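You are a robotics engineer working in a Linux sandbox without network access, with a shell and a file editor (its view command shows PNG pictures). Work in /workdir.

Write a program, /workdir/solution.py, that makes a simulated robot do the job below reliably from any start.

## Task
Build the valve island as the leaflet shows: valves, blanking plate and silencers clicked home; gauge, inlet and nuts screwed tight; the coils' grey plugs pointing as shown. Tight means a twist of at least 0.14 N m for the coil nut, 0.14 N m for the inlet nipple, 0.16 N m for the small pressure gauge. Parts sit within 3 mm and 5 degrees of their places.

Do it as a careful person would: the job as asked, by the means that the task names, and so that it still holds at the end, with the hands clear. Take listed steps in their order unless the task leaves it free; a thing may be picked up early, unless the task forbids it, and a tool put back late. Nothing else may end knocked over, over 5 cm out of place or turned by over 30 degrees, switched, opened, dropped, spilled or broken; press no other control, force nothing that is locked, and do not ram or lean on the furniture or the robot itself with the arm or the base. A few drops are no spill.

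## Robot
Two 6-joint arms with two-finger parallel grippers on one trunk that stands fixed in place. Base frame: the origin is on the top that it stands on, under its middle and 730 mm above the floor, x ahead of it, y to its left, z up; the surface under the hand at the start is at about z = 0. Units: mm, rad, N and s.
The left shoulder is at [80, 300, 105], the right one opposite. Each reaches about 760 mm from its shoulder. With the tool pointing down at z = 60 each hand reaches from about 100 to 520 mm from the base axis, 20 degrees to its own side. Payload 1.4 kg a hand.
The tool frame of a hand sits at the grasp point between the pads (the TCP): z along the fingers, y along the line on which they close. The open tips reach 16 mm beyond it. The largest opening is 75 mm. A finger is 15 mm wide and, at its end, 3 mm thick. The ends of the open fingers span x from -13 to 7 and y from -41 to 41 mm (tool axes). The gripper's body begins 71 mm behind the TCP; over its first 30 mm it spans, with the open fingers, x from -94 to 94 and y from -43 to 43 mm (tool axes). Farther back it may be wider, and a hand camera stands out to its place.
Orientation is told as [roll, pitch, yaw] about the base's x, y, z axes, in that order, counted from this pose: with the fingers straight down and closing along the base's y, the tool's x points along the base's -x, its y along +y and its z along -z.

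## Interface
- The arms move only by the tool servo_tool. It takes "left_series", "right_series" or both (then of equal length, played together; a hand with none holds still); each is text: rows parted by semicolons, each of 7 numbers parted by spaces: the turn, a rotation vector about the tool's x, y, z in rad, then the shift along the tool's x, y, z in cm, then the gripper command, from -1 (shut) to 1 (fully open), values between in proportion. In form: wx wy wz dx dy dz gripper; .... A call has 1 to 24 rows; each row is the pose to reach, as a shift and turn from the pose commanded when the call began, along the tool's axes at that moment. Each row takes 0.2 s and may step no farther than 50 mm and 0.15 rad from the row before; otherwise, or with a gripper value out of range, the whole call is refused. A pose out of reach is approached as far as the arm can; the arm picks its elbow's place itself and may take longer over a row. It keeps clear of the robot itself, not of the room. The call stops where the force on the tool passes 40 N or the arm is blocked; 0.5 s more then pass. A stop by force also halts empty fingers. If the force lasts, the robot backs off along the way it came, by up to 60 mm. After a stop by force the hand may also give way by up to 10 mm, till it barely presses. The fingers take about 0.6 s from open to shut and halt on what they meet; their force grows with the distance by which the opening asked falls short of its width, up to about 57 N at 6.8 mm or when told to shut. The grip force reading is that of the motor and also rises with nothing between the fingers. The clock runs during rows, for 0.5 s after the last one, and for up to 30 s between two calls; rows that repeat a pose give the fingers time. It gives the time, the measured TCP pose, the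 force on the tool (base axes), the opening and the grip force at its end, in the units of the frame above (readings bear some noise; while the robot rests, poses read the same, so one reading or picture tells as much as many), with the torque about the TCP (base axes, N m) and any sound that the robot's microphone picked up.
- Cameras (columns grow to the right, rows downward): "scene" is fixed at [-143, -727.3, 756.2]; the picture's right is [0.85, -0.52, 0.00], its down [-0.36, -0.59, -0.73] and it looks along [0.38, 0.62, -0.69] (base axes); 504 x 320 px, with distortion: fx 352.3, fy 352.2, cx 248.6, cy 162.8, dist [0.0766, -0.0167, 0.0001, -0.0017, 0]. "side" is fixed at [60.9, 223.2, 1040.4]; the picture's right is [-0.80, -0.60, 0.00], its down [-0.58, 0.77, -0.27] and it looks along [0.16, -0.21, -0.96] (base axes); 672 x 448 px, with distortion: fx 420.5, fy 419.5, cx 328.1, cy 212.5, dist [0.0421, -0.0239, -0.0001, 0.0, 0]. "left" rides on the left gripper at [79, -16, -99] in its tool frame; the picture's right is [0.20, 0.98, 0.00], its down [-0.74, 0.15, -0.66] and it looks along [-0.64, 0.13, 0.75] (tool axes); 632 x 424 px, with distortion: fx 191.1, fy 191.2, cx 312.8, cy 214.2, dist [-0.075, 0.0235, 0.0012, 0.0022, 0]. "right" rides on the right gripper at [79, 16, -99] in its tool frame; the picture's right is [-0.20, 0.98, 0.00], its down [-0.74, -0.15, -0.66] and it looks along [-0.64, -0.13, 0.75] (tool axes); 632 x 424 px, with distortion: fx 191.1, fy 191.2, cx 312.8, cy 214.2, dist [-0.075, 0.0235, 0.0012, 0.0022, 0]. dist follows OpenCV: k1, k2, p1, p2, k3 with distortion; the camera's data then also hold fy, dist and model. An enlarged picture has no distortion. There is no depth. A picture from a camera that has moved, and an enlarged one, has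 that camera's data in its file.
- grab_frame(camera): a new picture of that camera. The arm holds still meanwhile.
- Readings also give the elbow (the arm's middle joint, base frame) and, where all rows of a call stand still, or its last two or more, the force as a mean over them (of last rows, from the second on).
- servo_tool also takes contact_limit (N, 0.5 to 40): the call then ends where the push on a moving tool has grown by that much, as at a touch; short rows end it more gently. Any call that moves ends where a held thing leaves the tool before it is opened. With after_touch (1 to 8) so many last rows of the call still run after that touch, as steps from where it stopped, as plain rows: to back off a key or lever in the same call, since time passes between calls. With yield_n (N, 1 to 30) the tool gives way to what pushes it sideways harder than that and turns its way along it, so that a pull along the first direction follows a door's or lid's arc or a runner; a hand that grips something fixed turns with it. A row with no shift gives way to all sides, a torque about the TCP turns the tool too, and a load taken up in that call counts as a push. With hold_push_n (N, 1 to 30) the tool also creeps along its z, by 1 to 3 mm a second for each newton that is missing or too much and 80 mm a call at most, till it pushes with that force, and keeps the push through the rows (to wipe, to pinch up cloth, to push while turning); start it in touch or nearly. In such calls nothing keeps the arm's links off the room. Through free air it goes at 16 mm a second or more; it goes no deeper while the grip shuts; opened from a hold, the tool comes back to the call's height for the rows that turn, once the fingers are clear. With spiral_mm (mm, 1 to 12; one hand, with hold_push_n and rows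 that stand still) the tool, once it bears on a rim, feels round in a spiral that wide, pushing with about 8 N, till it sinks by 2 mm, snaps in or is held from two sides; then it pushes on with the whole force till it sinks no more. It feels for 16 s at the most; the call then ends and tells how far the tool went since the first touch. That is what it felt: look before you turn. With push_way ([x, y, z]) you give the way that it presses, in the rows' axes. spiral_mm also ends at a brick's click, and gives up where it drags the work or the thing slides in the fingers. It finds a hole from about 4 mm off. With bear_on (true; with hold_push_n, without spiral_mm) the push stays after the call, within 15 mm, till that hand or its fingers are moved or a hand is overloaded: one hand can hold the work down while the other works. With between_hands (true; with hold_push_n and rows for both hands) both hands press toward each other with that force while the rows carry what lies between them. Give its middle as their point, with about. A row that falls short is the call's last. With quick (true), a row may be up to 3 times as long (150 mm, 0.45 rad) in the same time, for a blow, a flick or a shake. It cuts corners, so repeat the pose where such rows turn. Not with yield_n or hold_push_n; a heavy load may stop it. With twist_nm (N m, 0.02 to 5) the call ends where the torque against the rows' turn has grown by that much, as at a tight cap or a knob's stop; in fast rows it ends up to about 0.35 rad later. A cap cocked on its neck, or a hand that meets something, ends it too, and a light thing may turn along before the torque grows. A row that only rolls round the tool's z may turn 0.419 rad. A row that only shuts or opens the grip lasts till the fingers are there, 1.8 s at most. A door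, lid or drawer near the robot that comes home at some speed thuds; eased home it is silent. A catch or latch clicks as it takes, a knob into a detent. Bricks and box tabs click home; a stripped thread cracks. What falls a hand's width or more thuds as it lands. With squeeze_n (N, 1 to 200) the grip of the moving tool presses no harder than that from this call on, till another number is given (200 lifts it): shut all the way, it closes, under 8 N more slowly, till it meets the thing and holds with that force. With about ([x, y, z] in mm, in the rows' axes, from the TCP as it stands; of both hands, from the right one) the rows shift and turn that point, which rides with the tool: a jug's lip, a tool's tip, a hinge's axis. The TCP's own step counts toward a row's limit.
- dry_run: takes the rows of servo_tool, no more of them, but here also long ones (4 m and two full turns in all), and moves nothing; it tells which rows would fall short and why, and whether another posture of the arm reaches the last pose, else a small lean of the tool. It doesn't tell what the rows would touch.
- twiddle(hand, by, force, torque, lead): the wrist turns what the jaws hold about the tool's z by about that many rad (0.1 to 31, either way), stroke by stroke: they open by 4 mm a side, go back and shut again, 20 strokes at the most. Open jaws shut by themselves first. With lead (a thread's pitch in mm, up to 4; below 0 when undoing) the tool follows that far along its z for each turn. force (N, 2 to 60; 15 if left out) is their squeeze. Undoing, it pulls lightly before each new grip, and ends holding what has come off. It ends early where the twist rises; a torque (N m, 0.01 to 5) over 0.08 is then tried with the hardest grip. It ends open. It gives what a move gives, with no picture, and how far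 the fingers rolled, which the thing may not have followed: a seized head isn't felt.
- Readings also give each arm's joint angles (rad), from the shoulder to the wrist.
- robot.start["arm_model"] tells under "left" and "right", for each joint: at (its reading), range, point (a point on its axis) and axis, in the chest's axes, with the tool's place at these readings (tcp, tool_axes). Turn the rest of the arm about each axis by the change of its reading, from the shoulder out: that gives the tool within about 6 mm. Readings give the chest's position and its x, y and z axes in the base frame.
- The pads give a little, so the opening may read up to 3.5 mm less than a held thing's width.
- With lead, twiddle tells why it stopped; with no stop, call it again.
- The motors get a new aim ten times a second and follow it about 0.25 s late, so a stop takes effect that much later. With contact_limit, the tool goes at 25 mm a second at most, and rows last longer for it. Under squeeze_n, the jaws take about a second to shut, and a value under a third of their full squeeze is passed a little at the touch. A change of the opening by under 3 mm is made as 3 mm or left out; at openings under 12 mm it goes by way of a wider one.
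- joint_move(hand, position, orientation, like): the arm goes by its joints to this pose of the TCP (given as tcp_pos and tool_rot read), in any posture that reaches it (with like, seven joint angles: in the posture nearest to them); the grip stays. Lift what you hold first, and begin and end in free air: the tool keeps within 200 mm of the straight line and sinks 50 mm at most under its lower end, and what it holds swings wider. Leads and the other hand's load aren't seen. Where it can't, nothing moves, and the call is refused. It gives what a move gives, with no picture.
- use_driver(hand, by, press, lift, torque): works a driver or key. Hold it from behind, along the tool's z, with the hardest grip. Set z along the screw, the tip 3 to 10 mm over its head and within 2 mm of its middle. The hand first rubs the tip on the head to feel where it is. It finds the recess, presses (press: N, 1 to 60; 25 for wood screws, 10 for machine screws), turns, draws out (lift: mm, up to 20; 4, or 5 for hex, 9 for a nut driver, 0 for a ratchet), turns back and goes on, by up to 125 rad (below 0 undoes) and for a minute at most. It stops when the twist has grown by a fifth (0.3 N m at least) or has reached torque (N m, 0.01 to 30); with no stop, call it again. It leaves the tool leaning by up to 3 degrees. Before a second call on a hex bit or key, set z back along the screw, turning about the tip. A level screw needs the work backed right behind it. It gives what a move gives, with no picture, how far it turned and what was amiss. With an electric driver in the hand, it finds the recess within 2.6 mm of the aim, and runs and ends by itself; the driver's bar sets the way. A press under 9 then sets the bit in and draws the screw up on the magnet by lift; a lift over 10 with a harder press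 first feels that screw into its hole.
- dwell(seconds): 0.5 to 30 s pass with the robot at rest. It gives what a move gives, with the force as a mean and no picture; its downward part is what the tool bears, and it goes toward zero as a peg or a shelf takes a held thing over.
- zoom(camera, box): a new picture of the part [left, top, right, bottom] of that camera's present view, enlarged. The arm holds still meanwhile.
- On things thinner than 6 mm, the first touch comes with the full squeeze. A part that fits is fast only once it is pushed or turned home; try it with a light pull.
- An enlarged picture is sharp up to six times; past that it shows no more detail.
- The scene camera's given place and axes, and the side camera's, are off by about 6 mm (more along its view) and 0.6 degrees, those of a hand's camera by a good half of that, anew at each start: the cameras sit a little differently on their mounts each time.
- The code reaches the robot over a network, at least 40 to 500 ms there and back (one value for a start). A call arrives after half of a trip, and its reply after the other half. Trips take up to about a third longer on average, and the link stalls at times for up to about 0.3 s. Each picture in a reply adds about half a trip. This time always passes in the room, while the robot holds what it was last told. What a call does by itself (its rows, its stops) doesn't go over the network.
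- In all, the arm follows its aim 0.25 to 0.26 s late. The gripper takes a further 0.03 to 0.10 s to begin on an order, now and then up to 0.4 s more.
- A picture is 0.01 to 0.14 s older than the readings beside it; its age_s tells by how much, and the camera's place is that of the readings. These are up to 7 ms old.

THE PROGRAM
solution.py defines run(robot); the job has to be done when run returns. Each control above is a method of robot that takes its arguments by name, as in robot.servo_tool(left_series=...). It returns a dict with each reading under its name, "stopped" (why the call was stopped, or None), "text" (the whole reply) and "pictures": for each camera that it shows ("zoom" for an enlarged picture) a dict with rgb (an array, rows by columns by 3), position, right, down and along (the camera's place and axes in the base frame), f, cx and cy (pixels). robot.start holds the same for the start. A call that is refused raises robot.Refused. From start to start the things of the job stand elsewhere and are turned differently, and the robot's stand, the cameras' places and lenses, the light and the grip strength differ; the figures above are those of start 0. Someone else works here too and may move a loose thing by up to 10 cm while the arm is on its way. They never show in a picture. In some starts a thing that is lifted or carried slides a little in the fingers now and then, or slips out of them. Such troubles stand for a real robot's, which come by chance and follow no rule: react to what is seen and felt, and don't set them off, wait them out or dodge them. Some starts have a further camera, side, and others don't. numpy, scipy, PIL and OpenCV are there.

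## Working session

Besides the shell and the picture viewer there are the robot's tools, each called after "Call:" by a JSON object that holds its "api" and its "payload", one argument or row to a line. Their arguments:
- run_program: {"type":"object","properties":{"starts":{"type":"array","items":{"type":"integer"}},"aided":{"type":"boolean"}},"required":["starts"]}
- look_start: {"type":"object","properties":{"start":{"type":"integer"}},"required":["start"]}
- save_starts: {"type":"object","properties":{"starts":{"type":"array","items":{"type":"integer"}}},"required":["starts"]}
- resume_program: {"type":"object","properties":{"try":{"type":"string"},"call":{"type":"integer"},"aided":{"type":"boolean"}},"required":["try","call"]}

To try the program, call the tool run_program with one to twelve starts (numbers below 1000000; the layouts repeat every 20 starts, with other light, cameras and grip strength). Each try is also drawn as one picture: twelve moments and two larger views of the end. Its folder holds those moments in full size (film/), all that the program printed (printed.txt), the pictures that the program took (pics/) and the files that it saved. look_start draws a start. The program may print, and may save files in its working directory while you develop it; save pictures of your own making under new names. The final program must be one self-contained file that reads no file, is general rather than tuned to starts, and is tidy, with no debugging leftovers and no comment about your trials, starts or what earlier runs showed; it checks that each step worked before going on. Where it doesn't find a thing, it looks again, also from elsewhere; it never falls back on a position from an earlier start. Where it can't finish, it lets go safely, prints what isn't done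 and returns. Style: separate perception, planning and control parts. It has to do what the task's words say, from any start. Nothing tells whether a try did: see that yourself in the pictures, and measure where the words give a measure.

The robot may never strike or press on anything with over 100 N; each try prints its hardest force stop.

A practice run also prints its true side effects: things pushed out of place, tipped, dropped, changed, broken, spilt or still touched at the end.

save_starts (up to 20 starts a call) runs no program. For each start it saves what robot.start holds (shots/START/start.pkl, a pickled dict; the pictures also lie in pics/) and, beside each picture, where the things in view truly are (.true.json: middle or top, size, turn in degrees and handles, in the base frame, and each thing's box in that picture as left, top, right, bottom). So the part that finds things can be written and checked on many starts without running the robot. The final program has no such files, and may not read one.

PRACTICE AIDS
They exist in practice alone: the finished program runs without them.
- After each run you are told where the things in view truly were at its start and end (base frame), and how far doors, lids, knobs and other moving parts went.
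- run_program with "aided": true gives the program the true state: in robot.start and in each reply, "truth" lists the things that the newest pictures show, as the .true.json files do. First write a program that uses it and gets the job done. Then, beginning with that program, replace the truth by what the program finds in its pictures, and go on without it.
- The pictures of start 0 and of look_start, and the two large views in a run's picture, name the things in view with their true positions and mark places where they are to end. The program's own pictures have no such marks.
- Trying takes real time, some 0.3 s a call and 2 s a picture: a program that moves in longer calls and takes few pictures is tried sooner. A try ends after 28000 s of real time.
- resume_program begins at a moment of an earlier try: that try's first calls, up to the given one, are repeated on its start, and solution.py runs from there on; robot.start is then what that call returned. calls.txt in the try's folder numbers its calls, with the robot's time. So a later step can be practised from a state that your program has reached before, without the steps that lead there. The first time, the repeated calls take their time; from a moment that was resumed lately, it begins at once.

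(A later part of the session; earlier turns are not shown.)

```bash
cd /workdir && cat src/50_space.py src/55_grasps.py src/57_berth.py
```

```text
# ======================================================================================
# Planning: free space, paths and viewpoints
# ======================================================================================

class Relief:
    """The heights of what stands on the table, for asking how clear of it points are."""

    CELL, CORNER, SIZE = 1.5, np.array([-150.0, -780.0]), (620, 1040)
    RADII = (0, 1.5, 3, 4.5, 7.5, 12, 21, 45)

    def __init__(self, things):
        heights = np.zeros(self.SIZE, np.float32)
        for shape, place in things:
            for solid in shape.solids:
                self.raise_to(heights, solid, place)
        self.layers = [heights]
        for inner, outer in zip(self.RADII, self.RADII[1:]):
            width = 2 * round((outer - inner) / self.CELL) + 1
            brush = cv2.getStructuringElement(cv2.MORPH_ELLIPSE, (width, width))
            self.layers.append(cv2.dilate(self.layers[-1], brush))
        self.layers = np.array(self.layers).reshape(len(self.RADII), -1)

    def cells(self, points):
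        return np.rint((points[..., :2] - self.CORNER) / self.CELL).astype(np.int32).clip(
            0, np.array(self.SIZE) - 1)

    def raise_to(self, heights, solid, place):
        cells = self.cells(carry(place, solid.corners))
        (x0, y0), (x1, y1) = cells.min(0), cells.max(0) + 1
        grid = np.moveaxis(np.mgrid[x0:x1, y0:y1], 0, -1) * self.CELL + self.CORNER
        top, bottom = np.full(grid.shape[:2], np.inf), np.full(grid.shape[:2], -np.inf)
        for *normal, offset in solid.planes @ inverse(place):
            level = (0.5 * np.hypot(*normal[:2]) - offset - grid @ normal[:2]) / (normal[2] or 1e-9)
            top, bottom = (np.minimum(top, level), bottom) if normal[2] >= 0 else (top, np.maximum(bottom, level))
        patch = heights[x0:x1, y0:y1]
        patch[:] = np.where(top >= bottom, np.maximum(patch, top), patch)

    def height(self, points, layer=0):
        cells = self.cells(points)
        return self.layers[layer][cells[..., 0] * self.SIZE[1] + cells[..., 1]]

    def clearance(self, points):
        """The least clearance within each set of points, up to 21 mm; below 0 when inside."""
        cells = self.cells(points)
        index = cells[..., 0] * self.SIZE[1] + cells[..., 1]
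        over = [(points[..., 2] - layer[index]).min(-1) for layer in self.layers[:-1]]
        sideways = [np.maximum(gap, radius) for gap, radius in zip(over[1:], self.RADII)]
        return np.min([over[0], *sideways], 0).clip(None, self.RADII[-2])


@cache
def hand_points(gap, side):
    """Points on the fingers' ends, on the rest of the hand, and the hand's corners."""
    shape = hand_shape(gap, side)
    ends = np.r_[Shape(finger_solids(gap), spacing=4.0).points, shape.corners]
    rest = np.r_[shape.points, shape.corners, shape.surface(120)[0]]
    return ends[ends[:, 2] > -14], rest[rest[:, 2] <= -14], shape.corners


def distance_to_rod(points, start, end):
    span, points = (end - start)[..., None, :], points - start[..., None, :]
    share = ((points * span).sum(-1) / (span * span).sum(-1)).clip(0, 1)
    return norm(points - share[..., None] * span).min(-1)


def limbs_clear(arm, joints, gap, relief):
    """Whether the limbs keep off the room, the hand off its arm, the wrist off the foot's axis."""
    frames = link_frames(arm.foot, joints)
    shoulder, elbow, wrist, knuckle = (frame[..., :3, 3] for frame in frames[:4])
    limbs = np.stack([knuckle, knuckle - 60 * frames[3][..., :3, 0], wrist, elbow,
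                      (wrist + elbow) / 2, (shoulder + elbow) / 2], -2)
    hand = carry(frames[-1], hand_points(int(np.ceil(gap)), arm.side)[2])
    return (((limbs[..., 2] - relief.height(limbs, -1)).min(-1) > 50)
            & (((knuckle - arm.foot) * frames[0][..., :3, 0]).sum(-1) > 70)
            & (distance_to_rod(limbs[..., :3, :], shoulder, elbow) > 145)
            & (distance_to_rod(hand, shoulder, elbow) > 60)
            & (distance_to_rod(hand, arm.foot, shoulder) > 85))


def room_for(arm, joints, gap, relief, load=None):
    """The clearance of the fingers' ends, and of the rest of the hand with the load's points."""
    ends, rest, _ = hand_points(int(np.ceil(gap)), arm.side)
    tools = arm.tool_at(joints)
    rest = relief.clearance(carry(tools, rest if load is None else np.r_[rest, load]))
    return (relief.clearance(carry(tools, ends)),
            np.where(limbs_clear(arm, joints, gap, relief), rest, np.minimum(rest, -10)))


def folded(heading):
    """A posture with the hand high and near the arm's foot."""
    return np.array([heading, -0.3, 1.6, 1.45, 0.0, 0.0])


def hover_over(arm, tool, relief, least, room, load=None):
    """Joints for a clear pose over the tool's; it leans outward where the arm needs that."""
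    across = unit(np.cross(tool[:3, 3] - arm.foot, Z))
    rises, leans = grid_of(least + np.array([0, 10, 20, 35, 50, 70]), [0, 0.08, 0.16, 0.25, 0.4]).reshape(-1, 2).T
    joints = arm.joints_for(pose(position=tool[:3, 3] + rises[:, None] * Z) @ turn(across, leans) @ pose(tool[:3, :3]))
    joints = joints[joint_margin(joints) > 0.02]
    if len(joints):
        return joints[np.minimum(np.minimum(*room_for(arm, joints, arm.opening, relief, load)), room).argmax()]


def tour(postures, start):
    """The postures' indices in an order that keeps the ways short."""
    left, order = list(range(len(postures))), []
    while left:
        order.append(left.pop(norm(postures[left] - start).argmin()))
        start = postures[order[-1]]
    return order


def spread_out(points, count, first=0):
    """The indices of points that lie far from each other."""
    chosen, distances = [first], norm(points - points[first])
    while len(chosen) < min(count, len(points)):
        chosen.append(distances.argmax())
        distances = np.minimum(distances, norm(points - points[chosen[-1]]))
    return chosen


def way_lengths(path):
    return np.r_[0, np.cumsum(np.abs(np.diff(path, axis=0)) @ [400, 400, 400, 240, 170, 100])]


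class Route:
    """Plans the joints from an arm's aim to a goal."""

    def __init__(self, arm, goal, relief, load=None):
        self.arm, self.goal, self.relief, self.load = arm, goal, relief, load
        self.at_start, self.at_goal = self.room(np.array([arm.aim, goal]))

    def room(self, joints):
        return np.minimum(*room_for(self.arm, joints, self.arm.gap, self.relief, self.load))

    def room_needed(self, path):
        """20 mm, but less near the ends."""
        gone = way_lengths(path)
        return np.minimum(self.at_start + gone / 10, self.at_goal + (gone[-1] - gone) / 10).clip(None, 21) - 1

    @staticmethod
    def detours(joints):
        raised, fold = np.array([0, -0.55, -0.15, 0, 0, 0]), (folded(joints[0]) - joints) * [1, 1, 1, 1, 1, 0]
        return joints + np.array([0 * raised, raised / 4, raised / 2, fold / 2, raised, fold])

    def by_way_of(self, vias):
        corners = [self.arm.aim, *np.clip(vias, JOINT_LOW + 0.03, JOINT_HIGH - 0.03), self.goal]
        path = np.concatenate([np.linspace(a, b, 2 + int(np.abs(b - a).max() / 0.04))
                               for a, b in zip(corners, corners[1:])])
        lack = (self.room_needed(path) - self.room(path)).clip(0)
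        return lack.max() + lack.mean(), vias, path

    def lowered(self, path):
        """The path, as low as there is room for, so that a load that slips doesn't fall far."""
        tools, gone = self.arm.tool_at(path), way_lengths(path)
        depths, going = np.zeros(len(path)), np.arange(1, len(path) - 1)
        while len(going):
            joints = self.arm.joints_for(moved(tools[going], -(depths[going, None] + 8) * Z))
            fine = joint_margin(joints) > 0.03
            fine[fine] = self.room(joints[fine]) >= 20
            going = going[fine]
            depths[going] += 8
        depths = (depths + 1.5 * np.abs(gone[:, None] - gone)).min(1)
        joints = self.arm.joints_for(moved(tools, -depths[:, None] * Z))
        return np.where(depths[:, None] > 0, joints, path)

    def plan(self):
        """The path, by way of two higher postures where needed; None if there is none."""
        pairs, best = sorted(np.ndindex(6, 6), key=sum), (np.inf, None, None)
        for count in range(300):
            if count < len(pairs):
                vias = np.array([self.detours(self.arm.aim)[pairs[count][0]],
                                 self.detours(self.goal)[pairs[count][1]]])
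            else:
                vias = best[1] + RANDOM.normal(size=(2, 6)) * RANDOM.random((2, 1)) * [0.3, 0.2, 0.3, 0.3, 0.3, 1]
            best = min(best, self.by_way_of(vias), key=lambda way: way[0])
            if best[0] <= count / 30:
                return best[2] if self.load is None else self.lowered(best[2])
        return None


def viewpoints(arm, target, distance, relief, slants=(0.3, 0.6, 0.9), load=None):
    """Clear postures whose camera sees the target past the fingers, and the lines of sight."""
    sights = np.array([turn(Z, bearing)[:3, :3] @ [np.sin(slant), 0, np.cos(slant)]
                       for slant in slants for bearing in circle_steps(12)])
    looking = np.array([aligning(Z, -sight) for sight in sights])
    looking[:, :3, 3] = target + distance * sights
    cameras = (looking[:, None, None] @ turn(Z, circle_steps(16))[:, None]
               @ turn(X, [-0.2, -0.55]))
    joints = arm.joints_for(cameras.reshape(-1, 4, 4) @ inverse(arm.mount))
    sights = np.repeat(sights, 32, 0)
    fine = joint_margin(joints) > 0.1
    joints, sights = joints[fine], sights[fine]
    fine = tilt_of(arm.tool_at(joints) @ TOOL_DOWN) < 1.15
    joints, sights = joints[fine], sights[fine]
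    fine = np.minimum(*room_for(arm, joints, arm.gap, relief, load)) >= 20
    return joints[fine], sights[fine]
# ======================================================================================
# Planning: grasps, and the way of a part to its seat
# ======================================================================================

TIP = 16.0                 # the fingers end this far beyond the TCP
LIFT = 30.0                # straight way above each grasp
PLAYS = (5.0, 2.5)         # between a loose part and each finger that comes to take it
SEAT_PLAY = 3.5            # between a fitted part and each finger that lets go of it
PAD = grid_of(np.arange(-7, 4.1, 1), [0.0], np.arange(-2, TIP + 0.1, 1.5)).reshape(-1, 3)


@dataclass
class Grasps:
    tools: np.ndarray                 # the tool's poses in the part's frame
    widths: np.ndarray
    costs: np.ndarray

    def turned(self, turns):
        """These grasps, in each of the turns."""
        return Grasps((turns[:, None] @ self.tools).reshape(-1, 4, 4),
                      np.tile(self.widths, len(turns)), np.tile(self.costs, len(turns)))


@cache
def grasps_of(kind, offsets=(0,)):
    """All grasps whose pads lie well on the part while the rest of the hand keeps off it.

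    The grip's point lies at several depths between the pads, and at these offsets across them."""
    shape, found = kind.body, []
    turns = (turn(Y, circle_steps(48))[:, None] @ turn(Z, [0, np.pi])).reshape(-1, 4, 4)
    seatings = pose(position=grid_of(offsets, [0], np.array([3.5, 7, 11]) - TIP).reshape(-1, 3))
    for point, direction, width in kind.grips:
        tools = (shift(*point) @ aligning(Y, direction) @ turns[:, None] @ seatings).reshape(-1, 4, 4)
        touch = np.min([(shape.depth(carry(tools, PAD + side * (width / 2 - 0.5) * Y)) > 0).mean(1)
                        for side in (1, -1)], 0)
        ends, rest, _ = hand_points(int(width) + 3, 1)
        fingers = np.r_[ends[::2], rest[norm(rest) < 70], PAD[::3] + (width / 2 + 1) * Y,
                        PAD[::3] - (width / 2 + 1) * Y]
        fine = touch > 0.07
        fine[fine] = shape.depth(carry(tools[fine], fingers)).max(1) < 0
        cost = 0.25 / touch[fine] + norm(point - shape.centre) / 25
        found.append((tools[fine], np.full(len(cost), width), cost))
    return Grasps(*map(np.concatenate, zip(*found)))


def opening_for(width, play):
    return min(width + 2 * play, OPEN)


def way_out(tools):
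    """The direction along the pads that is nearest to straight up."""
    return unit(Z - tools[..., :3, 1] * tools[..., 2:3, 1])


def over_table(tools, widths):
    """Whether the open hand stays above z = 0."""
    fine = np.zeros(len(tools), bool)
    for width in np.unique(widths):
        corners, these = hand_points(int(width) + 10, 1)[2], widths == width
        heights = tools[these, 2, :3] @ corners.T + tools[these, 2, 3:]
        fine[these] = (heights > np.where(corners[:, 2] > -14, 1.2, 2.5)).all(1)
    return fine


def strain(arm, tools, widths, relief, rise=LIFT, play=5.0, leeway=1.2):
    """A cost for holding the open hand at each pose and rising from it; endless where it can't."""
    if len(tools) > 10000:
        return np.concatenate([strain(arm, *half, relief, rise, play, leeway)
                               for half in zip(np.array_split(tools, 2), np.array_split(widths, 2))])
    costs = np.full(len(tools), np.inf)
    near = np.flatnonzero(over_table(tools, widths) & (norm(tools[:, :3, 3] - arm.foot) < 700))
    joints = arm.joints_for(tools[near])
    margin = np.minimum(joint_margin(joints), joint_margin(arm.joints_for(moved(tools[near], rise * Z))))
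    for width in np.unique(widths):
        these = np.flatnonzero((widths[near] == width) & (margin > 0.03))
        for chunk in np.array_split(these, 1 + len(these) // 500):
            ends, rest = room_for(arm, joints[chunk], opening_for(width, play), relief)
            fine = (ends >= leeway) & (rest >= 2 * leeway)
            costs[near[chunk[fine]]] = (3 / ends[fine].clip(0.5) + 6 / rest[fine].clip(1)
                                        + 0.12 / margin[chunk[fine]])
    for mishap in arm.mishaps:
        costs[near] += 4 * np.exp(-np.nan_to_num(norm(joints - mishap) / 0.3) ** 2)
    return costs + 3 * np.abs(tools[:, 2, 1])


def grounded(shape, place):
    return moved(place, -carry(place, shape.corners)[:, 2].min() * Z)


@cache
def holds_of(kind):
    """The ways to hold a kind that stands at the origin, or is tipped and will settle there.

    For each: the grasp's index, the stance's index, the tip, the held pose and the settled one."""
    shape, grasps, rows = kind.body, grasps_of(kind), []
    for stance, up in enumerate(kind.stands):
        rest = grounded(shape, aligning(up, Z) @ inverse(shift(*shape.centre)))
        corners, left = carry(rest, shape.corners), np.ones(len(grasps.tools), bool)
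        tips = [(0.0, X), *product((kind.slack / 2, kind.slack), (X, -X, Y, -Y))]
        for (tip, way), twin in product(tips, kind.turns):
            edge = pose(position=way * (corners[corners[:, 2] < 1] @ way).max())
            held = grounded(shape, edge @ turn(np.cross(Z, way), tip) @ inverse(edge) @ rest @ twin)
            tools = held @ grasps.tools
            fine = left & (np.abs(tools[:, 2, 1]) < 0.06 + tip) & over_table(tools, grasps.widths)
< truncated lines 302-316 >
...  if len(scene.clutter):
        spots = spots[cKDTree(scene.clutter[:, :2]).query(spots[:, :2], [4])[0][:, 0] > radius + 5]
    spots = spots[(relief.height(spots, 6) < np.minimum(spots[:, 2], BOARD_TOP) + 1)
                  & (relief.height(around(44)).min(1) > spots[:, 2] - 1)]
    uneven = (np.abs(relief.height(around(2 * radius + 6), 3) - spots[:, 2:]) > 1).mean(1)
    crowd = np.mean([relief.height(around(diameter), 6) > 25 for diameter in (70, 130, 220)], (0, 2))
    outs, chosen = np.array([norm(spots - arm.foot) for arm in arms]), []
    for out in (*outs, outs.max(0)):
        count = len(chosen) + 4
        for spot in spots[np.argsort(4 * uneven + 4 * crowd + np.abs(out - 320) / 80)]:
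            if len(chosen) < count and all(norm(spot - other) > 45 for other in chosen):
                chosen.append(spot)
    return np.reshape(chosen, (-1, 3))


def rests_freely(shape, places, relief):
    """Whether the shape stands on level ground at these poses, with room round it."""
    points = carry(places, shape.outline)
    floor = points[..., 2].min(1, keepdims=True)
    return ((relief.height(points, 4) < floor + 1.5) & (relief.height(points) > floor - 1.5)).all(1)


@dataclass
class Move:
    """One pick and put."""

    arm: object
    part: Thing
    grasp: np.ndarray
    width: float
    play: float                       # between each open finger and the part
    goal: np.ndarray                  # the part's pose as the fingers open
    rest: np.ndarray                  # its pose afterwards
    seat: Seat                        # None where it is only set down
    cost: float
    origin: np.ndarray                # its pose before

    @property
    def holds(self):
        return self.arm.opening == 0 and self.arm.gap > max(self.width - 12, 4)

    @property
    def load(self):
        """The held part's outline in the tool's frame."""
        return carry(inverse(self.grasp), self.part.shape.outline) if self.part.state == "held" else None


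class Planner:
    """Plans backward for one kind: what each grasp leads to, for each arm, and at what cost."""

    def __init__(self, scene, kind, reliefs, shunned=()):
        self.scene, self.kind, self.reliefs, self.shunned = scene, kind, reliefs, shunned
        self.grasps = grasps_of(kind)
        self.costs = {arm: np.full(len(self.grasps.tools), np.inf) for arm in reliefs}
        self.puts = {arm: {} for arm in reliefs}

    def offer(self, arm, indices, costs, goals, rests, seat=None):
        """Keeps for each grasp the cheapest way to put the part."""
        costs = costs + self.grasps.costs[indices]
        order = np.argsort(costs)
        for best in order[np.unique(indices[order], return_index=True)[1]]:
            if costs[best] < self.costs[arm][indices[best]]:
                self.costs[arm][indices[best]] = costs[best]
                self.puts[arm][indices[best]] = goals[best], rests[best], seat

    def add_seat(self, seat, manifold):
        """Offers the seat to the grasps that suit it; a thread needs the round grip, on its axis."""
        tools, widths = self.kind.turns[:, None] @ self.grasps.tools, self.grasps.widths
        leans, screwed = np.pi - tilt_of(tools), seat.way == "screw"
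        coaxial = (norm(tools[..., :2, 3]) < 0.1) & (widths == widths[0])
        ways, indices = np.nonzero((leans <= seat.lean + 0.01) & (coaxial | (not screwed)))
        goals = manifold @ seat.centred @ self.kind.turns[ways]
        tools = goals @ self.grasps.tools[indices]
        for arm, relief in self.reliefs.items():
            costs, *further = (strain(arm, tools @ turn(Z, roll), widths[indices], relief, seat.travel + 8, SEAT_PLAY)
                               for roll in np.arange(0, 0.1 + 2 * screwed, 0.25))
            costs += 1.5 * leans[ways, indices] * (seat.lean < 0.5) + 0.5 * np.isinf(np.cumsum(further, 0)).sum(0)
            self.offer(arm, indices, costs, goals, goals, seat)

    @cached_property
    def stagings(self):
        """Every hold at every free spot and heading: grasp, rest's number, tip, poses and strains."""
        indices, stances, tips, held, settled = holds_of(self.kind)
        relief = next(iter(self.reliefs.values()))
        spots = free_spots(self.scene, relief, self.reliefs, self.kind.shape.radius, self.shunned)
        ontos = on_table(spots[:, :1], spots[:, 1:2], circle_steps(12), spots[:, 2:])
        rests = ontos[:, :, None] @ settled[np.unique(stances, return_index=True)[1]]
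        free = rests_freely(self.kind.body, rests.reshape(-1, 4, 4), relief).reshape(rests.shape[:3])
        spot, heading, hold = np.nonzero(free[..., np.unique(stances, return_inverse=True)[1]])
        onto = ontos[spot, heading]
        alike = (np.abs(settled[hold, 2, 2]) > 0.99) & (self.kind.shape.folds > 2)
        numbers = (spot * 12 + heading * ~alike) * len(self.kind.stands) + stances[hold]
        tools = onto @ (held @ self.grasps.tools[indices])[hold]
        strains = {arm: strain(arm, tools, self.grasps.widths[indices[hold]], relief)
                   + 0.7 * (np.pi - tilt_of(tools)) for arm, relief in self.reliefs.items()}
        fine = np.isfinite(np.min(list(strains.values()), 0))
        onto, hold = onto[fine], hold[fine]
        return (indices[hold], numbers[fine], tips[hold], onto @ held[hold], onto @ settled[hold],
                {arm: costs[fine] for arm, costs in strains.items()})

    def add_staging(self, at_most=np.inf):
        """Offers to set the part down, at the cost of the best way on from there."""
        indices, numbers, tips, goals, rests, strains = self.stagings
        onward = np.full(numbers.max(initial=0) + 1, at_most)
        for arm, costs in strains.items():
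            np.minimum.at(onward, numbers, np.where(tips, np.inf, costs + self.costs[arm][indices]))
        for arm, costs in strains.items():
            self.offer(arm, indices, 2 + costs + 8 * tips + onward[numbers], goals, rests)

    def moves(self, part, reliefs, chance):
        """For each arm and opening, the best move that begins with the part as it lies."""
        for (arm, relief), play in product(reliefs.items(), PLAYS):
            usable = np.isfinite(self.costs[arm]) & np.ones((len(self.kind.turns), 1), bool)
            ways, indices = np.nonzero(usable)
            grasps, widths = self.kind.turns[ways] @ self.grasps.tools[indices], self.grasps.widths[indices]
            totals = (self.costs[arm][indices] + chance * RANDOM.random(len(ways)) + 15 / play - 3
                      + strain(arm, part.place @ grasps, widths, relief, play=play))
            if np.isfinite(totals).any():
                best = totals.argmin()
                *places, seat = self.puts[arm][indices[best]]
                yield Move(arm, part, grasps[best], widths[best], play,
                           *(places @ inverse(self.kind.turns[ways[best]])), seat, totals[best], part.place)


def cheapest(moves):
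    return min(moves, key=lambda move: move.cost, default=None)


def can_take(part, reliefs):
    grasps = grasps_of(part.kind).turned(part.kind.turns)
    return any(np.isfinite(strain(arm, part.place @ grasps.tools, grasps.widths, relief, play=play)).any()
               for (arm, relief), play in product(reliefs.items(), PLAYS))


def plan_toward(scene, seat, reliefs, chance, ignored=()):
    """The next move toward filling the seat; `reliefs` gives each arm's, without some things."""
    loose = scene.loose(seat.kind)
    parts = {part: own for part in loose if can_take(part, own := reliefs([part, *ignored]))}
    if not parts:
        return None
    planner = Planner(scene, seat.kind, reliefs([*parts, *ignored] if len(parts) == 1 else ignored))
    planner.add_seat(seat, scene.manifold.place)
    for stages in range(4):
        move = cheapest(move for part, own in parts.items() for move in planner.moves(part, own, chance))
        if stages == 3 or move and move.cost < 9 + 7 * stages:
            return move
        planner.add_staging()


def plan_hold(scene, part, reliefs, chance):
    """A move that takes hold of a fitted part and leaves it in its seat."""
    own = reliefs([part])
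    planner = Planner(scene, part.kind, own)
    planner.add_seat(part.seat, scene.manifold.place)
    return cheapest(planner.moves(part, own, chance))


def plan_removal(scene, part, reliefs, chance, shunned):
    """A move that takes the part anywhere but near these points."""
    planner = Planner(scene, part.kind, reliefs(), shunned)
    planner.add_staging(0.0)
    return cheapest(planner.moves(part, reliefs([part]), chance))


def rescues(scene, part, reliefs, chance):
    """Moves that take a part by any grasp that just fits in, and lay it as it lies on a free spot."""
    shape, grasps = part.kind.body, grasps_of(part.kind, (-6, -3, 0, 3, 6)).turned(part.kind.turns)
    lying = grounded(shape, moved(part.place, -part.centre))
    for (arm, relief), play in product(reliefs([part]).items(), (4.0, 1.5)):
        costs = (grasps.costs + chance * RANDOM.random(len(grasps.costs)) + 6 / play
                 + strain(arm, part.place @ grasps.tools, grasps.widths, relief, play=play, leeway=-0.1))
        spots = free_spots(scene, relief, [arm], shape.radius + 10, [part.centre])
        goals = (on_table(spots[:, :1], spots[:, 1:2], circle_steps(12), spots[:, 2:]) @ lying).reshape(-1, 4, 4)
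        for index in np.argsort(costs)[:10]:
            grasp, width = grasps.tools[index], grasps.widths[index]
            totals = (costs[index] + norm(goals[:, :3, 3] - part.centre) / 100
                      + strain(arm, goals @ grasp, np.full(len(goals), width), relief))
            if np.isfinite(totals).any():
                goal = goals[totals.argmin()]
                yield Move(arm, part, grasp, width, play, goal, goal, None, totals.min(), part.place)


def plan_room(scene, seat, reliefs, chance):
    """A move that takes a hindering part away from the seat, or from a part that could fill it."""
    points = np.array([carry(scene.manifold.place, seat.at), *[part.centre for part in scene.loose(seat.kind)]])
    others, ignored = [part for part in scene.having("loose") if part.kind is not seat.kind], []
    for part in sorted(others, key=lambda part: norm(points - part.centre).min())[:5]:
        removal = plan_removal(scene, part, reliefs, chance, [*points, part.centre])
        if removal:
            ignored.append(part)
            if plan_toward(scene, seat, reliefs, chance, ignored):
                return removal
    return None


def plan_rescue(scene, seat, reliefs, chance):
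    return cheapest(move for part in scene.loose(seat.kind) for move in rescues(scene, part, reliefs, chance))
# ======================================================================================
# Planning: where the manifold should stand, and how to slide it there
# ======================================================================================

SLIDING_GRASPS = (shift(0, 0, TOP + 2) @ turn(Y, np.pi + np.array([0, 0.2, -0.2, 0.4, -0.4]))[:, None]
                  @ turn(Z, [0, np.pi])).reshape(-1, 4, 4)
MANIFOLD_WIDTH, FLANGE = 67.0, MANIFOLD.corners.max(0)[:2]


@dataclass
class Slide:
    arm: object
    grasp: np.ndarray
    path: np.ndarray                  # the manifold's poses
    blockers: list                    # loose parts that have to go first

    @property
    def swept(self):
        return carry(self.path[::3], [[x, 0, 0] for x in (-110, -40, 40, 110)]).reshape(-1, 3)


def berth_costs(places, scene, arms):
    """By how many mm the seats still to be filled lie out of easy reach, at these poses."""
    costs = np.zeros(len(places))
    for kind, far in ((NUT_KIND, 360), (COIL_KIND, 400), (NIPPLE_KIND, 410), (GAUGE_KIND, 410)):
        seats = [seat.at for seat in scene.empty_seats() if seat.kind is kind]
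        if seats:
            parts = np.mean([part.centre for part in scene.loose(kind)] or [np.zeros(3)], 0)
            seats = carry(places, seats)[..., :2]
            out = norm(seats - min(arms, key=lambda arm: norm(arm.foot - parts)).foot[:2])
            costs += ((out - far).clip(0) + (230 - out).clip(0) + (155 - norm(seats)).clip(0)).max(1)
    return costs


def can_finish(scene, place, reliefs):
    """Whether each empty seat can be reached with a grasp that the table allows, at this pose."""
    island = [(MANIFOLD, place)]
    for seat in SEATS:
        if seat in scene.empty_seats():
            planner = Planner(scene, seat.kind, reliefs([scene.manifold, *scene.parts], island))
            planner.add_seat(seat, place)
            if not np.isfinite([costs[holds_of(seat.kind)[0]] for costs in planner.costs.values()]).any():
                return False
        island.append((seat.kind.shape, place @ seat.centred))
    return True


def in_the_way(part, path):
    gaps = (np.abs(carry(inverse(path) @ part.place, part.shape.outline)[..., :2]) - FLANGE).max(2).min(1)
    return gaps[1:].min() < min(gaps[0] - 0.5, 5) or gaps[-1] < 12


def plan_slide(scene, reliefs, unmovable):
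    """The slide that gains most for its trouble, if any."""
    start, arms = levelled(scene.manifold.place), list(reliefs())
    x, y, yaw = *start[:2, 3], yaw_of(start)
    changes = grid_of(np.arange(200, 321, 15) - x, np.arange(-110, 61, 15) - y, np.arange(-1.6, 1.61, 0.16))
    changes = changes.reshape(-1, 3)
    now = berth_costs(start[None], scene, arms)[0] + 200 * (not can_finish(scene, start, reliefs))
    gains = now - berth_costs(on_table(*(changes + [x, y, yaw]).T), scene, arms) - norm(changes * [1, 1, 100]) / 12
    rim, share = MANIFOLD.points[MANIFOLD.points[:, 2] < 1], np.linspace(0, 1, 16)[:, None]
    ground, options = Relief(scene.obstacles([scene.manifold, *scene.parts])), []
    for index, early in product(np.flatnonzero(gains > 8), (1, 2.5, 0.4)):
        path = on_table(*([x, y, yaw] + changes[index] * share ** [1, 1, early]).T)
        rims = carry(path, rim)
        if max(ground.height(rims[first:], layer).max() for first, layer in ((1, 0), (3, 3), (-1, 5))) < 0.5:
            blockers = [part for part in scene.having("loose") if in_the_way(part, path)]
            gain = gains[index] - 15 * len(blockers) - abs(early - 1)
            if gain > 8 and not set(blockers) & unmovable:
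                options.append((gain, path, blockers))
    for _, path, blockers in sorted(options, key=lambda option: -option[0])[:60]:
        tools = (path[::3, None] @ SLIDING_GRASPS).reshape(-1, 4, 4)
        strains = {arm: strain(arm, tools, np.full(len(tools), MANIFOLD_WIDTH), relief).reshape(6, -1).max(0)
                   + np.pi - tilt_of(SLIDING_GRASPS) for arm, relief in reliefs([scene.manifold, *blockers]).items()}
        arm = min(strains, key=lambda arm: strains[arm].min())
        if np.isfinite(strains[arm].min()) and can_finish(scene, path[-1], reliefs):
            return Slide(arm, SLIDING_GRASPS[strains[arm].argmin()], path, blockers)
    return None
```

Call:
{"api": "run_program", "payload": {
  "starts": [80,81,82,83,84,85]
}}

```text
start 80: the program ran to its end; ended at 2262 s after 1171 calls; force stops 1, the hardest at 52 N; side effects: none; picture: runs/040_start80/film.png
truly, at the start (base frame, mm): valve manifold middle [238.0, -82.0, 20.0], turned -2.0 degrees; solenoid coil middle [421.0, 224.0, 23.0], turned -171.0 degrees; solenoid coil middle [364.0, 167.0, 23.0], turned 113.0 degrees; solenoid coil middle [463.0, 109.0, 17.0], turned -57.0 degrees; blue valve middle [285.0, 160.0, 22.0], turned -107.0 degrees; coil nut middle [292.0, -348.0, 15.0], turned 32.0 degrees; red valve middle [228.0, 312.0, 22.0], turned 82.0 degrees; coil nut middle [229.0, -306.0, 15.0], turned 176.0 degrees; green valve middle [270.0, 215.0, 43.0], turned -90.0 degrees; coil nut middle [337.0, -353.0, 15.0], turned 33.0 degrees; blanking plate middle [271.0, -516.0, 17.0], turned -153.0 degrees; silencer middle [395.0, -470.0, 17.0], turned 155.0 degrees; silencer middle [303.0, -441.0, 17.0], turned 134.0 degrees; inlet nipple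 middle [411.0, -292.0, 12.0], turned 42.0 degrees; small pressure gauge middle [430.0, -415.0, 27.0], turned 97.0 degrees; valve board middle [315.0, 215.0, 10.0], turned -90.0 degrees
truly, at the end (base frame, mm): valve manifold middle [243.0, -65.0, 20.0], turned 5.0 degrees; solenoid coil middle [167.0, -50.0, 76.0], turned 4.0 degrees; solenoid coil middle [208.0, -47.0, 76.0], turned 5.0 degrees; solenoid coil middle [292.0, -39.0, 76.0], turned 4.0 degrees; blue valve middle [168.0, -72.0, 66.0], turned 5.0 degrees; coil nut middle [292.0, -47.0, 96.0], turned -79.0 degrees; red valve middle [210.0, -68.0, 66.0], turned 5.0 degrees; coil nut middle [167.0, -58.0, 96.0], turned -170.0 degrees; green valve middle [294.0, -61.0, 66.0], turned 5.0 degrees; coil nut middle [209.0, -55.0, 96.0], turned -124.0 degrees; blanking plate middle [252.0, -65.0, 40.0], turned -175.0 degrees; silencer middle [332.0, -78.0, 45.0], turned -60.0 degrees; silencer middle [329.0, -37.0, 45.0], turned 152.0 degrees; inlet nipple middle [366.0, -54.0, 45.0], turned 155.0 degrees; small pressure gauge middle [121.0, -77.0, 42.0], turned 110.0 degrees; valve board middle [315.0, 215.0, 10.0], turned -90.0 degrees

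start 81: the program ran to its end; ended at 2383 s after 1162 calls; force stops 0; side effects: none; picture: runs/040_start81/film.png
truly, at the start (base frame, mm): valve manifold middle [344.0, -73.0, 20.0], turned 175.0 degrees; solenoid coil middle [397.0, 311.0, 23.0], turned -124.0 degrees; solenoid coil middle [441.0, 134.0, 23.0], turned 107.0 degrees; solenoid coil middle [503.0, 363.0, 12.0], turned 4.0 degrees; blue valve middle [343.0, 119.0, 22.0], turned -113.0 degrees; coil nut middle [292.0, -363.0, 15.0], turned 150.0 degrees; red valve middle [256.0, 329.0, 22.0], turned -177.0 degrees; coil nut middle [248.0, -387.0, 15.0], turned -170.0 degrees; green valve middle [320.0, 215.0, 43.0], turned -90.0 degrees; coil nut middle [492.0, -461.0, 15.0], turned -103.0 degrees; blanking plate middle [388.0, -282.0, 17.0], turned 42.0 degrees; silencer middle [455.0, -437.0, 17.0], turned -121.0 degrees; silencer middle [480.0, -299.0, 17.0], turned -85.0 degrees; inlet nipple middle [408.0, -520.0, 19.0], turned -150.0 degrees; small pressure gauge middle [478.0, -383.0, 27.0], turned 43.0 degrees; valve board middle [365.0, 215.0, 10.0], turned -90.0 degrees
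truly, at the end (base frame, mm): valve manifold middle [217.0, 13.0, 20.0], turned 137.0 degrees; solenoid coil middle [257.0, -55.0, 76.0], turned 136.0 degrees; solenoid coil middle [226.0, -26.0, 76.0], turned 134.0 degrees; solenoid coil middle [165.0, 32.0, 76.0], turned 134.0 degrees; blue valve middle [272.0, -39.0, 66.0], turned 137.0 degrees; coil nut middle [232.0, -20.0, 96.0], turned -48.0 degrees; red valve middle [241.0, -10.0, 66.0], turned 138.0 degrees; coil nut middle [262.0, -49.0, 96.0], turned -106.0 degrees; green valve middle [180.0, 48.0, 66.0], turned 137.0 degrees; coil nut middle [171.0, 37.0, 96.0], turned 133.0 degrees; blanking plate middle [211.0, 19.0, 40.0], turned 137.0 degrees; silencer middle [168.0, 88.0, 45.0], turned 74.0 degrees; silencer middle [139.0, 58.0, 45.0], turned 81.0 degrees; inlet nipple middle [127.0, 98.0, 45.0], turned 107.0 degrees; small pressure gauge middle [306.0, -71.0, 42.0], turned 82.0 degrees; black plug middle [256.0, 379.0, 7.0], turned 90.0 degrees

start 82: the program ran to its end; ended at 1998 s after 1004 calls; force stops 0; side effects: none; picture: runs/040_start82/film.png
truly, at the start (base frame, mm): valve manifold middle [242.0, -84.0, 20.0], turned -13.0 degrees; solenoid coil middle [355.0, 152.0, 23.0], turned 124.0 degrees; solenoid coil middle [418.0, 183.0, 23.0], turned -7.0 degrees; solenoid coil middle [453.0, 286.0, 23.0], turned -77.0 degrees; blue valve middle [276.0, 187.0, 43.0], turned -93.0 degrees; coil nut middle [261.0, -279.0, 15.0], turned -179.0 degrees; red valve middle [202.0, 362.0, 22.0], turned 108.0 degrees; coil nut middle [237.0, -242.0, 15.0], turned 162.0 degrees; green valve middle [298.0, 250.0, 22.0], turned -11.0 degrees; coil nut middle [318.0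, -306.0, 15.0], turned 37.0 degrees; blanking plate middle [249.0, -471.0, 17.0], turned 85.0 degrees; silencer middle [400.0, -384.0, 17.0], turned -90.0 degrees; silencer middle [341.0, -411.0, 17.0], turned -115.0 degrees; inlet nipple middle [381.0, -476.0, 19.0], turned -155.0 degrees; small pressure gauge middle [317.0, -353.0, 27.0], turned 88.0 degrees; valve board middle [325.0, 254.0, 10.0], turned -93.0 degrees
truly, at the end (base frame, mm): valve manifold middle [214.0, -33.0, 20.0], turned -53.0 degrees; solenoid coil middle [187.0, 41.0, 76.0], turned -54.0 degrees; solenoid coil middle [212.0, 7.0, 76.0], turned -55.0 degrees; solenoid coil middle [262.0, -61.0, 76.0], turned -55.0 degrees; blue valve middle [169.0, 28.0, 66.0], turned -53.0 degrees; coil nut middle [181.0, 36.0, 96.0], turned -99.0 degrees; red valve middle [194.0, -6.0, 66.0], turned -53.0 degrees; coil nut middle [206.0, 2.0, 96.0], turned 180.0 degrees; green valve middle [245.0, -74.0, 66.0], turned -54.0 degrees; coil nut middle [256.0, -65.0, 96.0], turned 46.0 degrees; blanking plate middle [219.0, -40.0, 40.0], turned 127.0 degrees; silencer middle [250.0, -116.0, 45.0], turned -129.0 degrees; silencer middle [283.0, -91.0, 45.0], turned -69.0 degrees; inlet nipple middle [288.0, -132.0, 45.0], turned 96.0 degrees; small pressure gauge middle [141.0, 65.0, 42.0], turned -39.0 degrees; fittings board middle [316.0, -351.0, 13.0], turned -93.0 degrees

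start 83: the program ran to its end; ended at 2615 s after 1149 calls; force stops 0; side effects: none; picture: runs/040_start83/film.png
truly, at the start (base frame, mm): valve manifold middle [311.0, -5.0, 20.0], turned -102.0 degrees; solenoid coil middle [491.0, 401.0, 23.0], turned -43.0 degrees; solenoid coil middle [423.0, 392.0, 23.0], turned -49.0 degrees; solenoid coil middle [361.0, 437.0, 23.0], turned -118.0 degrees; blue valve middle [326.0, 199.0, 22.0], turned -97.0 degrees; coil nut middle [344.0, -224.0, 15.0], turned -78.0 degrees; red valve middle [281.0, 389.0, 22.0], turned -117.0 degrees; coil nut middle [288.0, -248.0, 15.0], turned 123.0 degrees; green valve middle [318.0, 260.0, 22.0], turned 112.0 degrees; coil nut middle [376.0, -410.0, 15.0], turned -75.0 degrees; blanking plate middle [365.0, -315.0, 17.0], turned 63.0 degrees; silencer middle [451.0, -237.0, 17.0], turned 80.0 degrees; silencer middle [390.0, -216.0, 17.0], turned 89.0 degrees; inlet nipple middle [466.0, -285.0, 19.0], turned 127.0 degrees; small pressure gauge middle [467.0, -390.0, 27.0], turned -11.0 degrees; valve board middle [365.0, 315.0, 10.0], turned -89.0 degrees
truly, at the end (base frame, mm): valve manifold middle [200.0, -11.0, 20.0], turned -59.0 degrees; solenoid coil middle [201.0, 28.0, 76.0], turned -60.0 degrees; solenoid coil middle [245.0, -44.0, 76.0], turned -61.0 degrees; solenoid coil middle [180.0, 64.0, 76.0], turned -60.0 degrees; blue valve middle [161.0, 53.0, 66.0], turned -59.0 degrees; coil nut middle [195.0, 24.0, 96.0], turned 109.0 degrees; red valve middle [182.0, 17.0, 66.0], turned -59.0 degrees; coil nut middle [173.0, 60.0, 96.0], turned 133.0 degrees; green valve middle [226.0, -55.0, 66.0], turned -59.0 degrees; coil nut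 middle [238.0, -48.0, 96.0], turned 124.0 degrees; blanking plate middle [204.0, -19.0, 40.0], turned -59.0 degrees; silencer middle [227.0, -98.0, 45.0], turned -147.0 degrees; silencer middle [263.0, -76.0, 45.0], turned 11.0 degrees; inlet nipple middle [263.0, -118.0, 45.0], turned -30.0 degrees; small pressure gauge middle [137.0, 93.0, 42.0], turned -64.0 degrees; valve board middle [365.0, 315.0, 10.0], turned -89.0 degrees

start 84: the program ran to its end; ended at 2756 s after 1193 calls; force stops 0; side effects: none; picture: runs/040_start84/film.png
truly, at the start (base frame, mm): valve manifold middle [261.0, 55.0, 20.0], turned 152.0 degrees; solenoid coil middle [287.0, 433.0, 23.0], turned 14.0 degrees; solenoid coil middle [391.0, 376.0, 23.0], turned 80.0 degrees; solenoid coil middle [387.0, 269.0, 23.0], turned 37.0 degrees; blue valve middle [220.0, 245.0, 43.0], turned -90.0 degrees; coil nut middle [189.0, -173.0, 11.0], turned 18.0 degrees; red valve middle [173.0, 410.0, 22.0], turned 139.0 degrees; coil nut middle [239.0, -240.0, 15.0], turned -15.0 degrees; green valve middle [220.0, 315.0, 43.0], turned -90.0 degrees; coil nut middle [256.0, -199.0, 15.0], turned -37.0 degrees; blanking plate middle [201.0, -406.0, 17.0], turned -4.0 degrees; silencer middle [296.0, -382.0, 17.0], turned -175.0 degrees; silencer middle [279.0, -334.0, 17.0], turned 152.0 degrees; inlet nipple middle [410.0, -368.0, 12.0], turned 141.0 degrees; small pressure gauge middle [285.0, -438.0, 18.0], turned 166.0 degrees; fittings board middle [265.0, -305.0, 13.0], turned -90.0 degrees
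truly, at the end (base frame, mm): valve manifold middle [226.0, 7.0, 20.0], turned 135.0 degrees; solenoid coil middle [233.0, -32.0, 76.0], turned 133.0 degrees; solenoid coil middle [263.0, -62.0, 76.0], turned 133.0 degrees; solenoid coil middle [174.0, 28.0, 76.0], turned 133.0 degrees; blue valve middle [279.0, -46.0, 66.0], turned 134.0 degrees; coil nut middle [180.0, 33.0, 96.0], turned 88.0 degrees; red valve middle [249.0, -17.0, 66.0], turned 134.0 degrees; coil nut middle [239.0, -27.0, 96.0], turned 5.0 degrees; green valve middle [190.0, 43.0, 66.0], turned 135.0 degrees; coil nut middle [269.0, -56.0, 96.0], turned 33.0 degrees; blanking plate middle [220.0, 13.0, 40.0], turned 135.0 degrees; silencer middle [179.0, 84.0, 45.0], turned 75.0 degrees; silencer middle [149.0, 54.0, 45.0], turned 19.0 degrees; inlet nipple middle [139.0, 94.0, 45.0], turned 165.0 degrees; small pressure gauge middle [312.0, -80.0, 42.0], turned 36.0 degrees; valve board middle [265.0, 315.0, 10.0], turned -90.0 degrees

start 85: the program ran to its end; ended at 2039 s after 1028 calls; force stops 0; side effects: none; picture: runs/040_start85/film.png
truly, at the start (base frame, mm): valve manifold middle [246.0, -3.0, 20.0], turned -141.0 degrees; solenoid coil middle [392.0, 214.0, 23.0], turned 46.0 degrees; solenoid coil middle [378.0, 303.0, 23.0], turned 131.0 degrees; solenoid coil middle [310.0, 270.0, 23.0], turned -89.0 degrees; blue valve middle [242.0, 218.0, 22.0], turned -79.0 degrees; coil nut middle [232.0, -222.0, 15.0], turned -90.0 degrees; red valve middle [206.0, 392.0, 22.0], turned -173.0 degrees; coil nut middle [161.0, -210.0, 15.0], turned -18.0 degrees; green valve middle [234.0, 304.0, 43.0], turned -88.0 degrees; coil nut middle [215.0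, -366.0, 15.0], turned -99.0 degrees; blanking plate middle [229.0, -439.0, 15.0], turned 24.0 degrees; silencer middle [369.0, -349.0, 17.0], turned -135.0 degrees; silencer middle [388.0, -390.0, 17.0], turned -1.0 degrees; inlet nipple middle [427.0, -238.0, 10.0], turned -151.0 degrees; small pressure gauge middle [314.0, -122.0, 18.0], turned -112.0 degrees; valve board middle [279.0, 305.0, 10.0], turned -88.0 degrees
truly, at the end (base frame, mm): valve manifold middle [246.0, 18.0, 20.0], turned 154.0 degrees; solenoid coil middle [190.0, 20.0, 76.0], turned 153.0 degrees; solenoid coil middle [304.0, -35.0, 76.0], turned 152.0 degrees; solenoid coil middle [266.0, -16.0, 76.0], turned 153.0 degrees; blue valve middle [313.0, -15.0, 66.0], turned 154.0 degrees; coil nut middle [270.0, -9.0, 96.0], turned 7.0 degrees; red valve middle [276.0, 3.0, 66.0], turned 154.0 degrees; coil nut middle [194.0, 27.0, 96.0], turned -82.0 degrees; green valve middle [200.0, 40.0, 66.0], turned 154.0 degrees; coil nut middle [307.0, -28.0, 96.0], turned 44.0 degrees; blanking plate middle [238.0, 22.0, 40.0], turned 155.0 degrees; silencer middle [158.0, 37.0, 45.0], turned -64.0 degrees; silencer middle [176.0, 75.0, 45.0], turned -157.0 degrees; inlet nipple middle [134.0, 72.0, 45.0], turned 4.0 degrees; small pressure gauge middle [356.0, -35.0, 42.0], turned 61.0 degrees; fittings board middle [265.0, -305.0, 13.0], turned -90.0 degrees
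```

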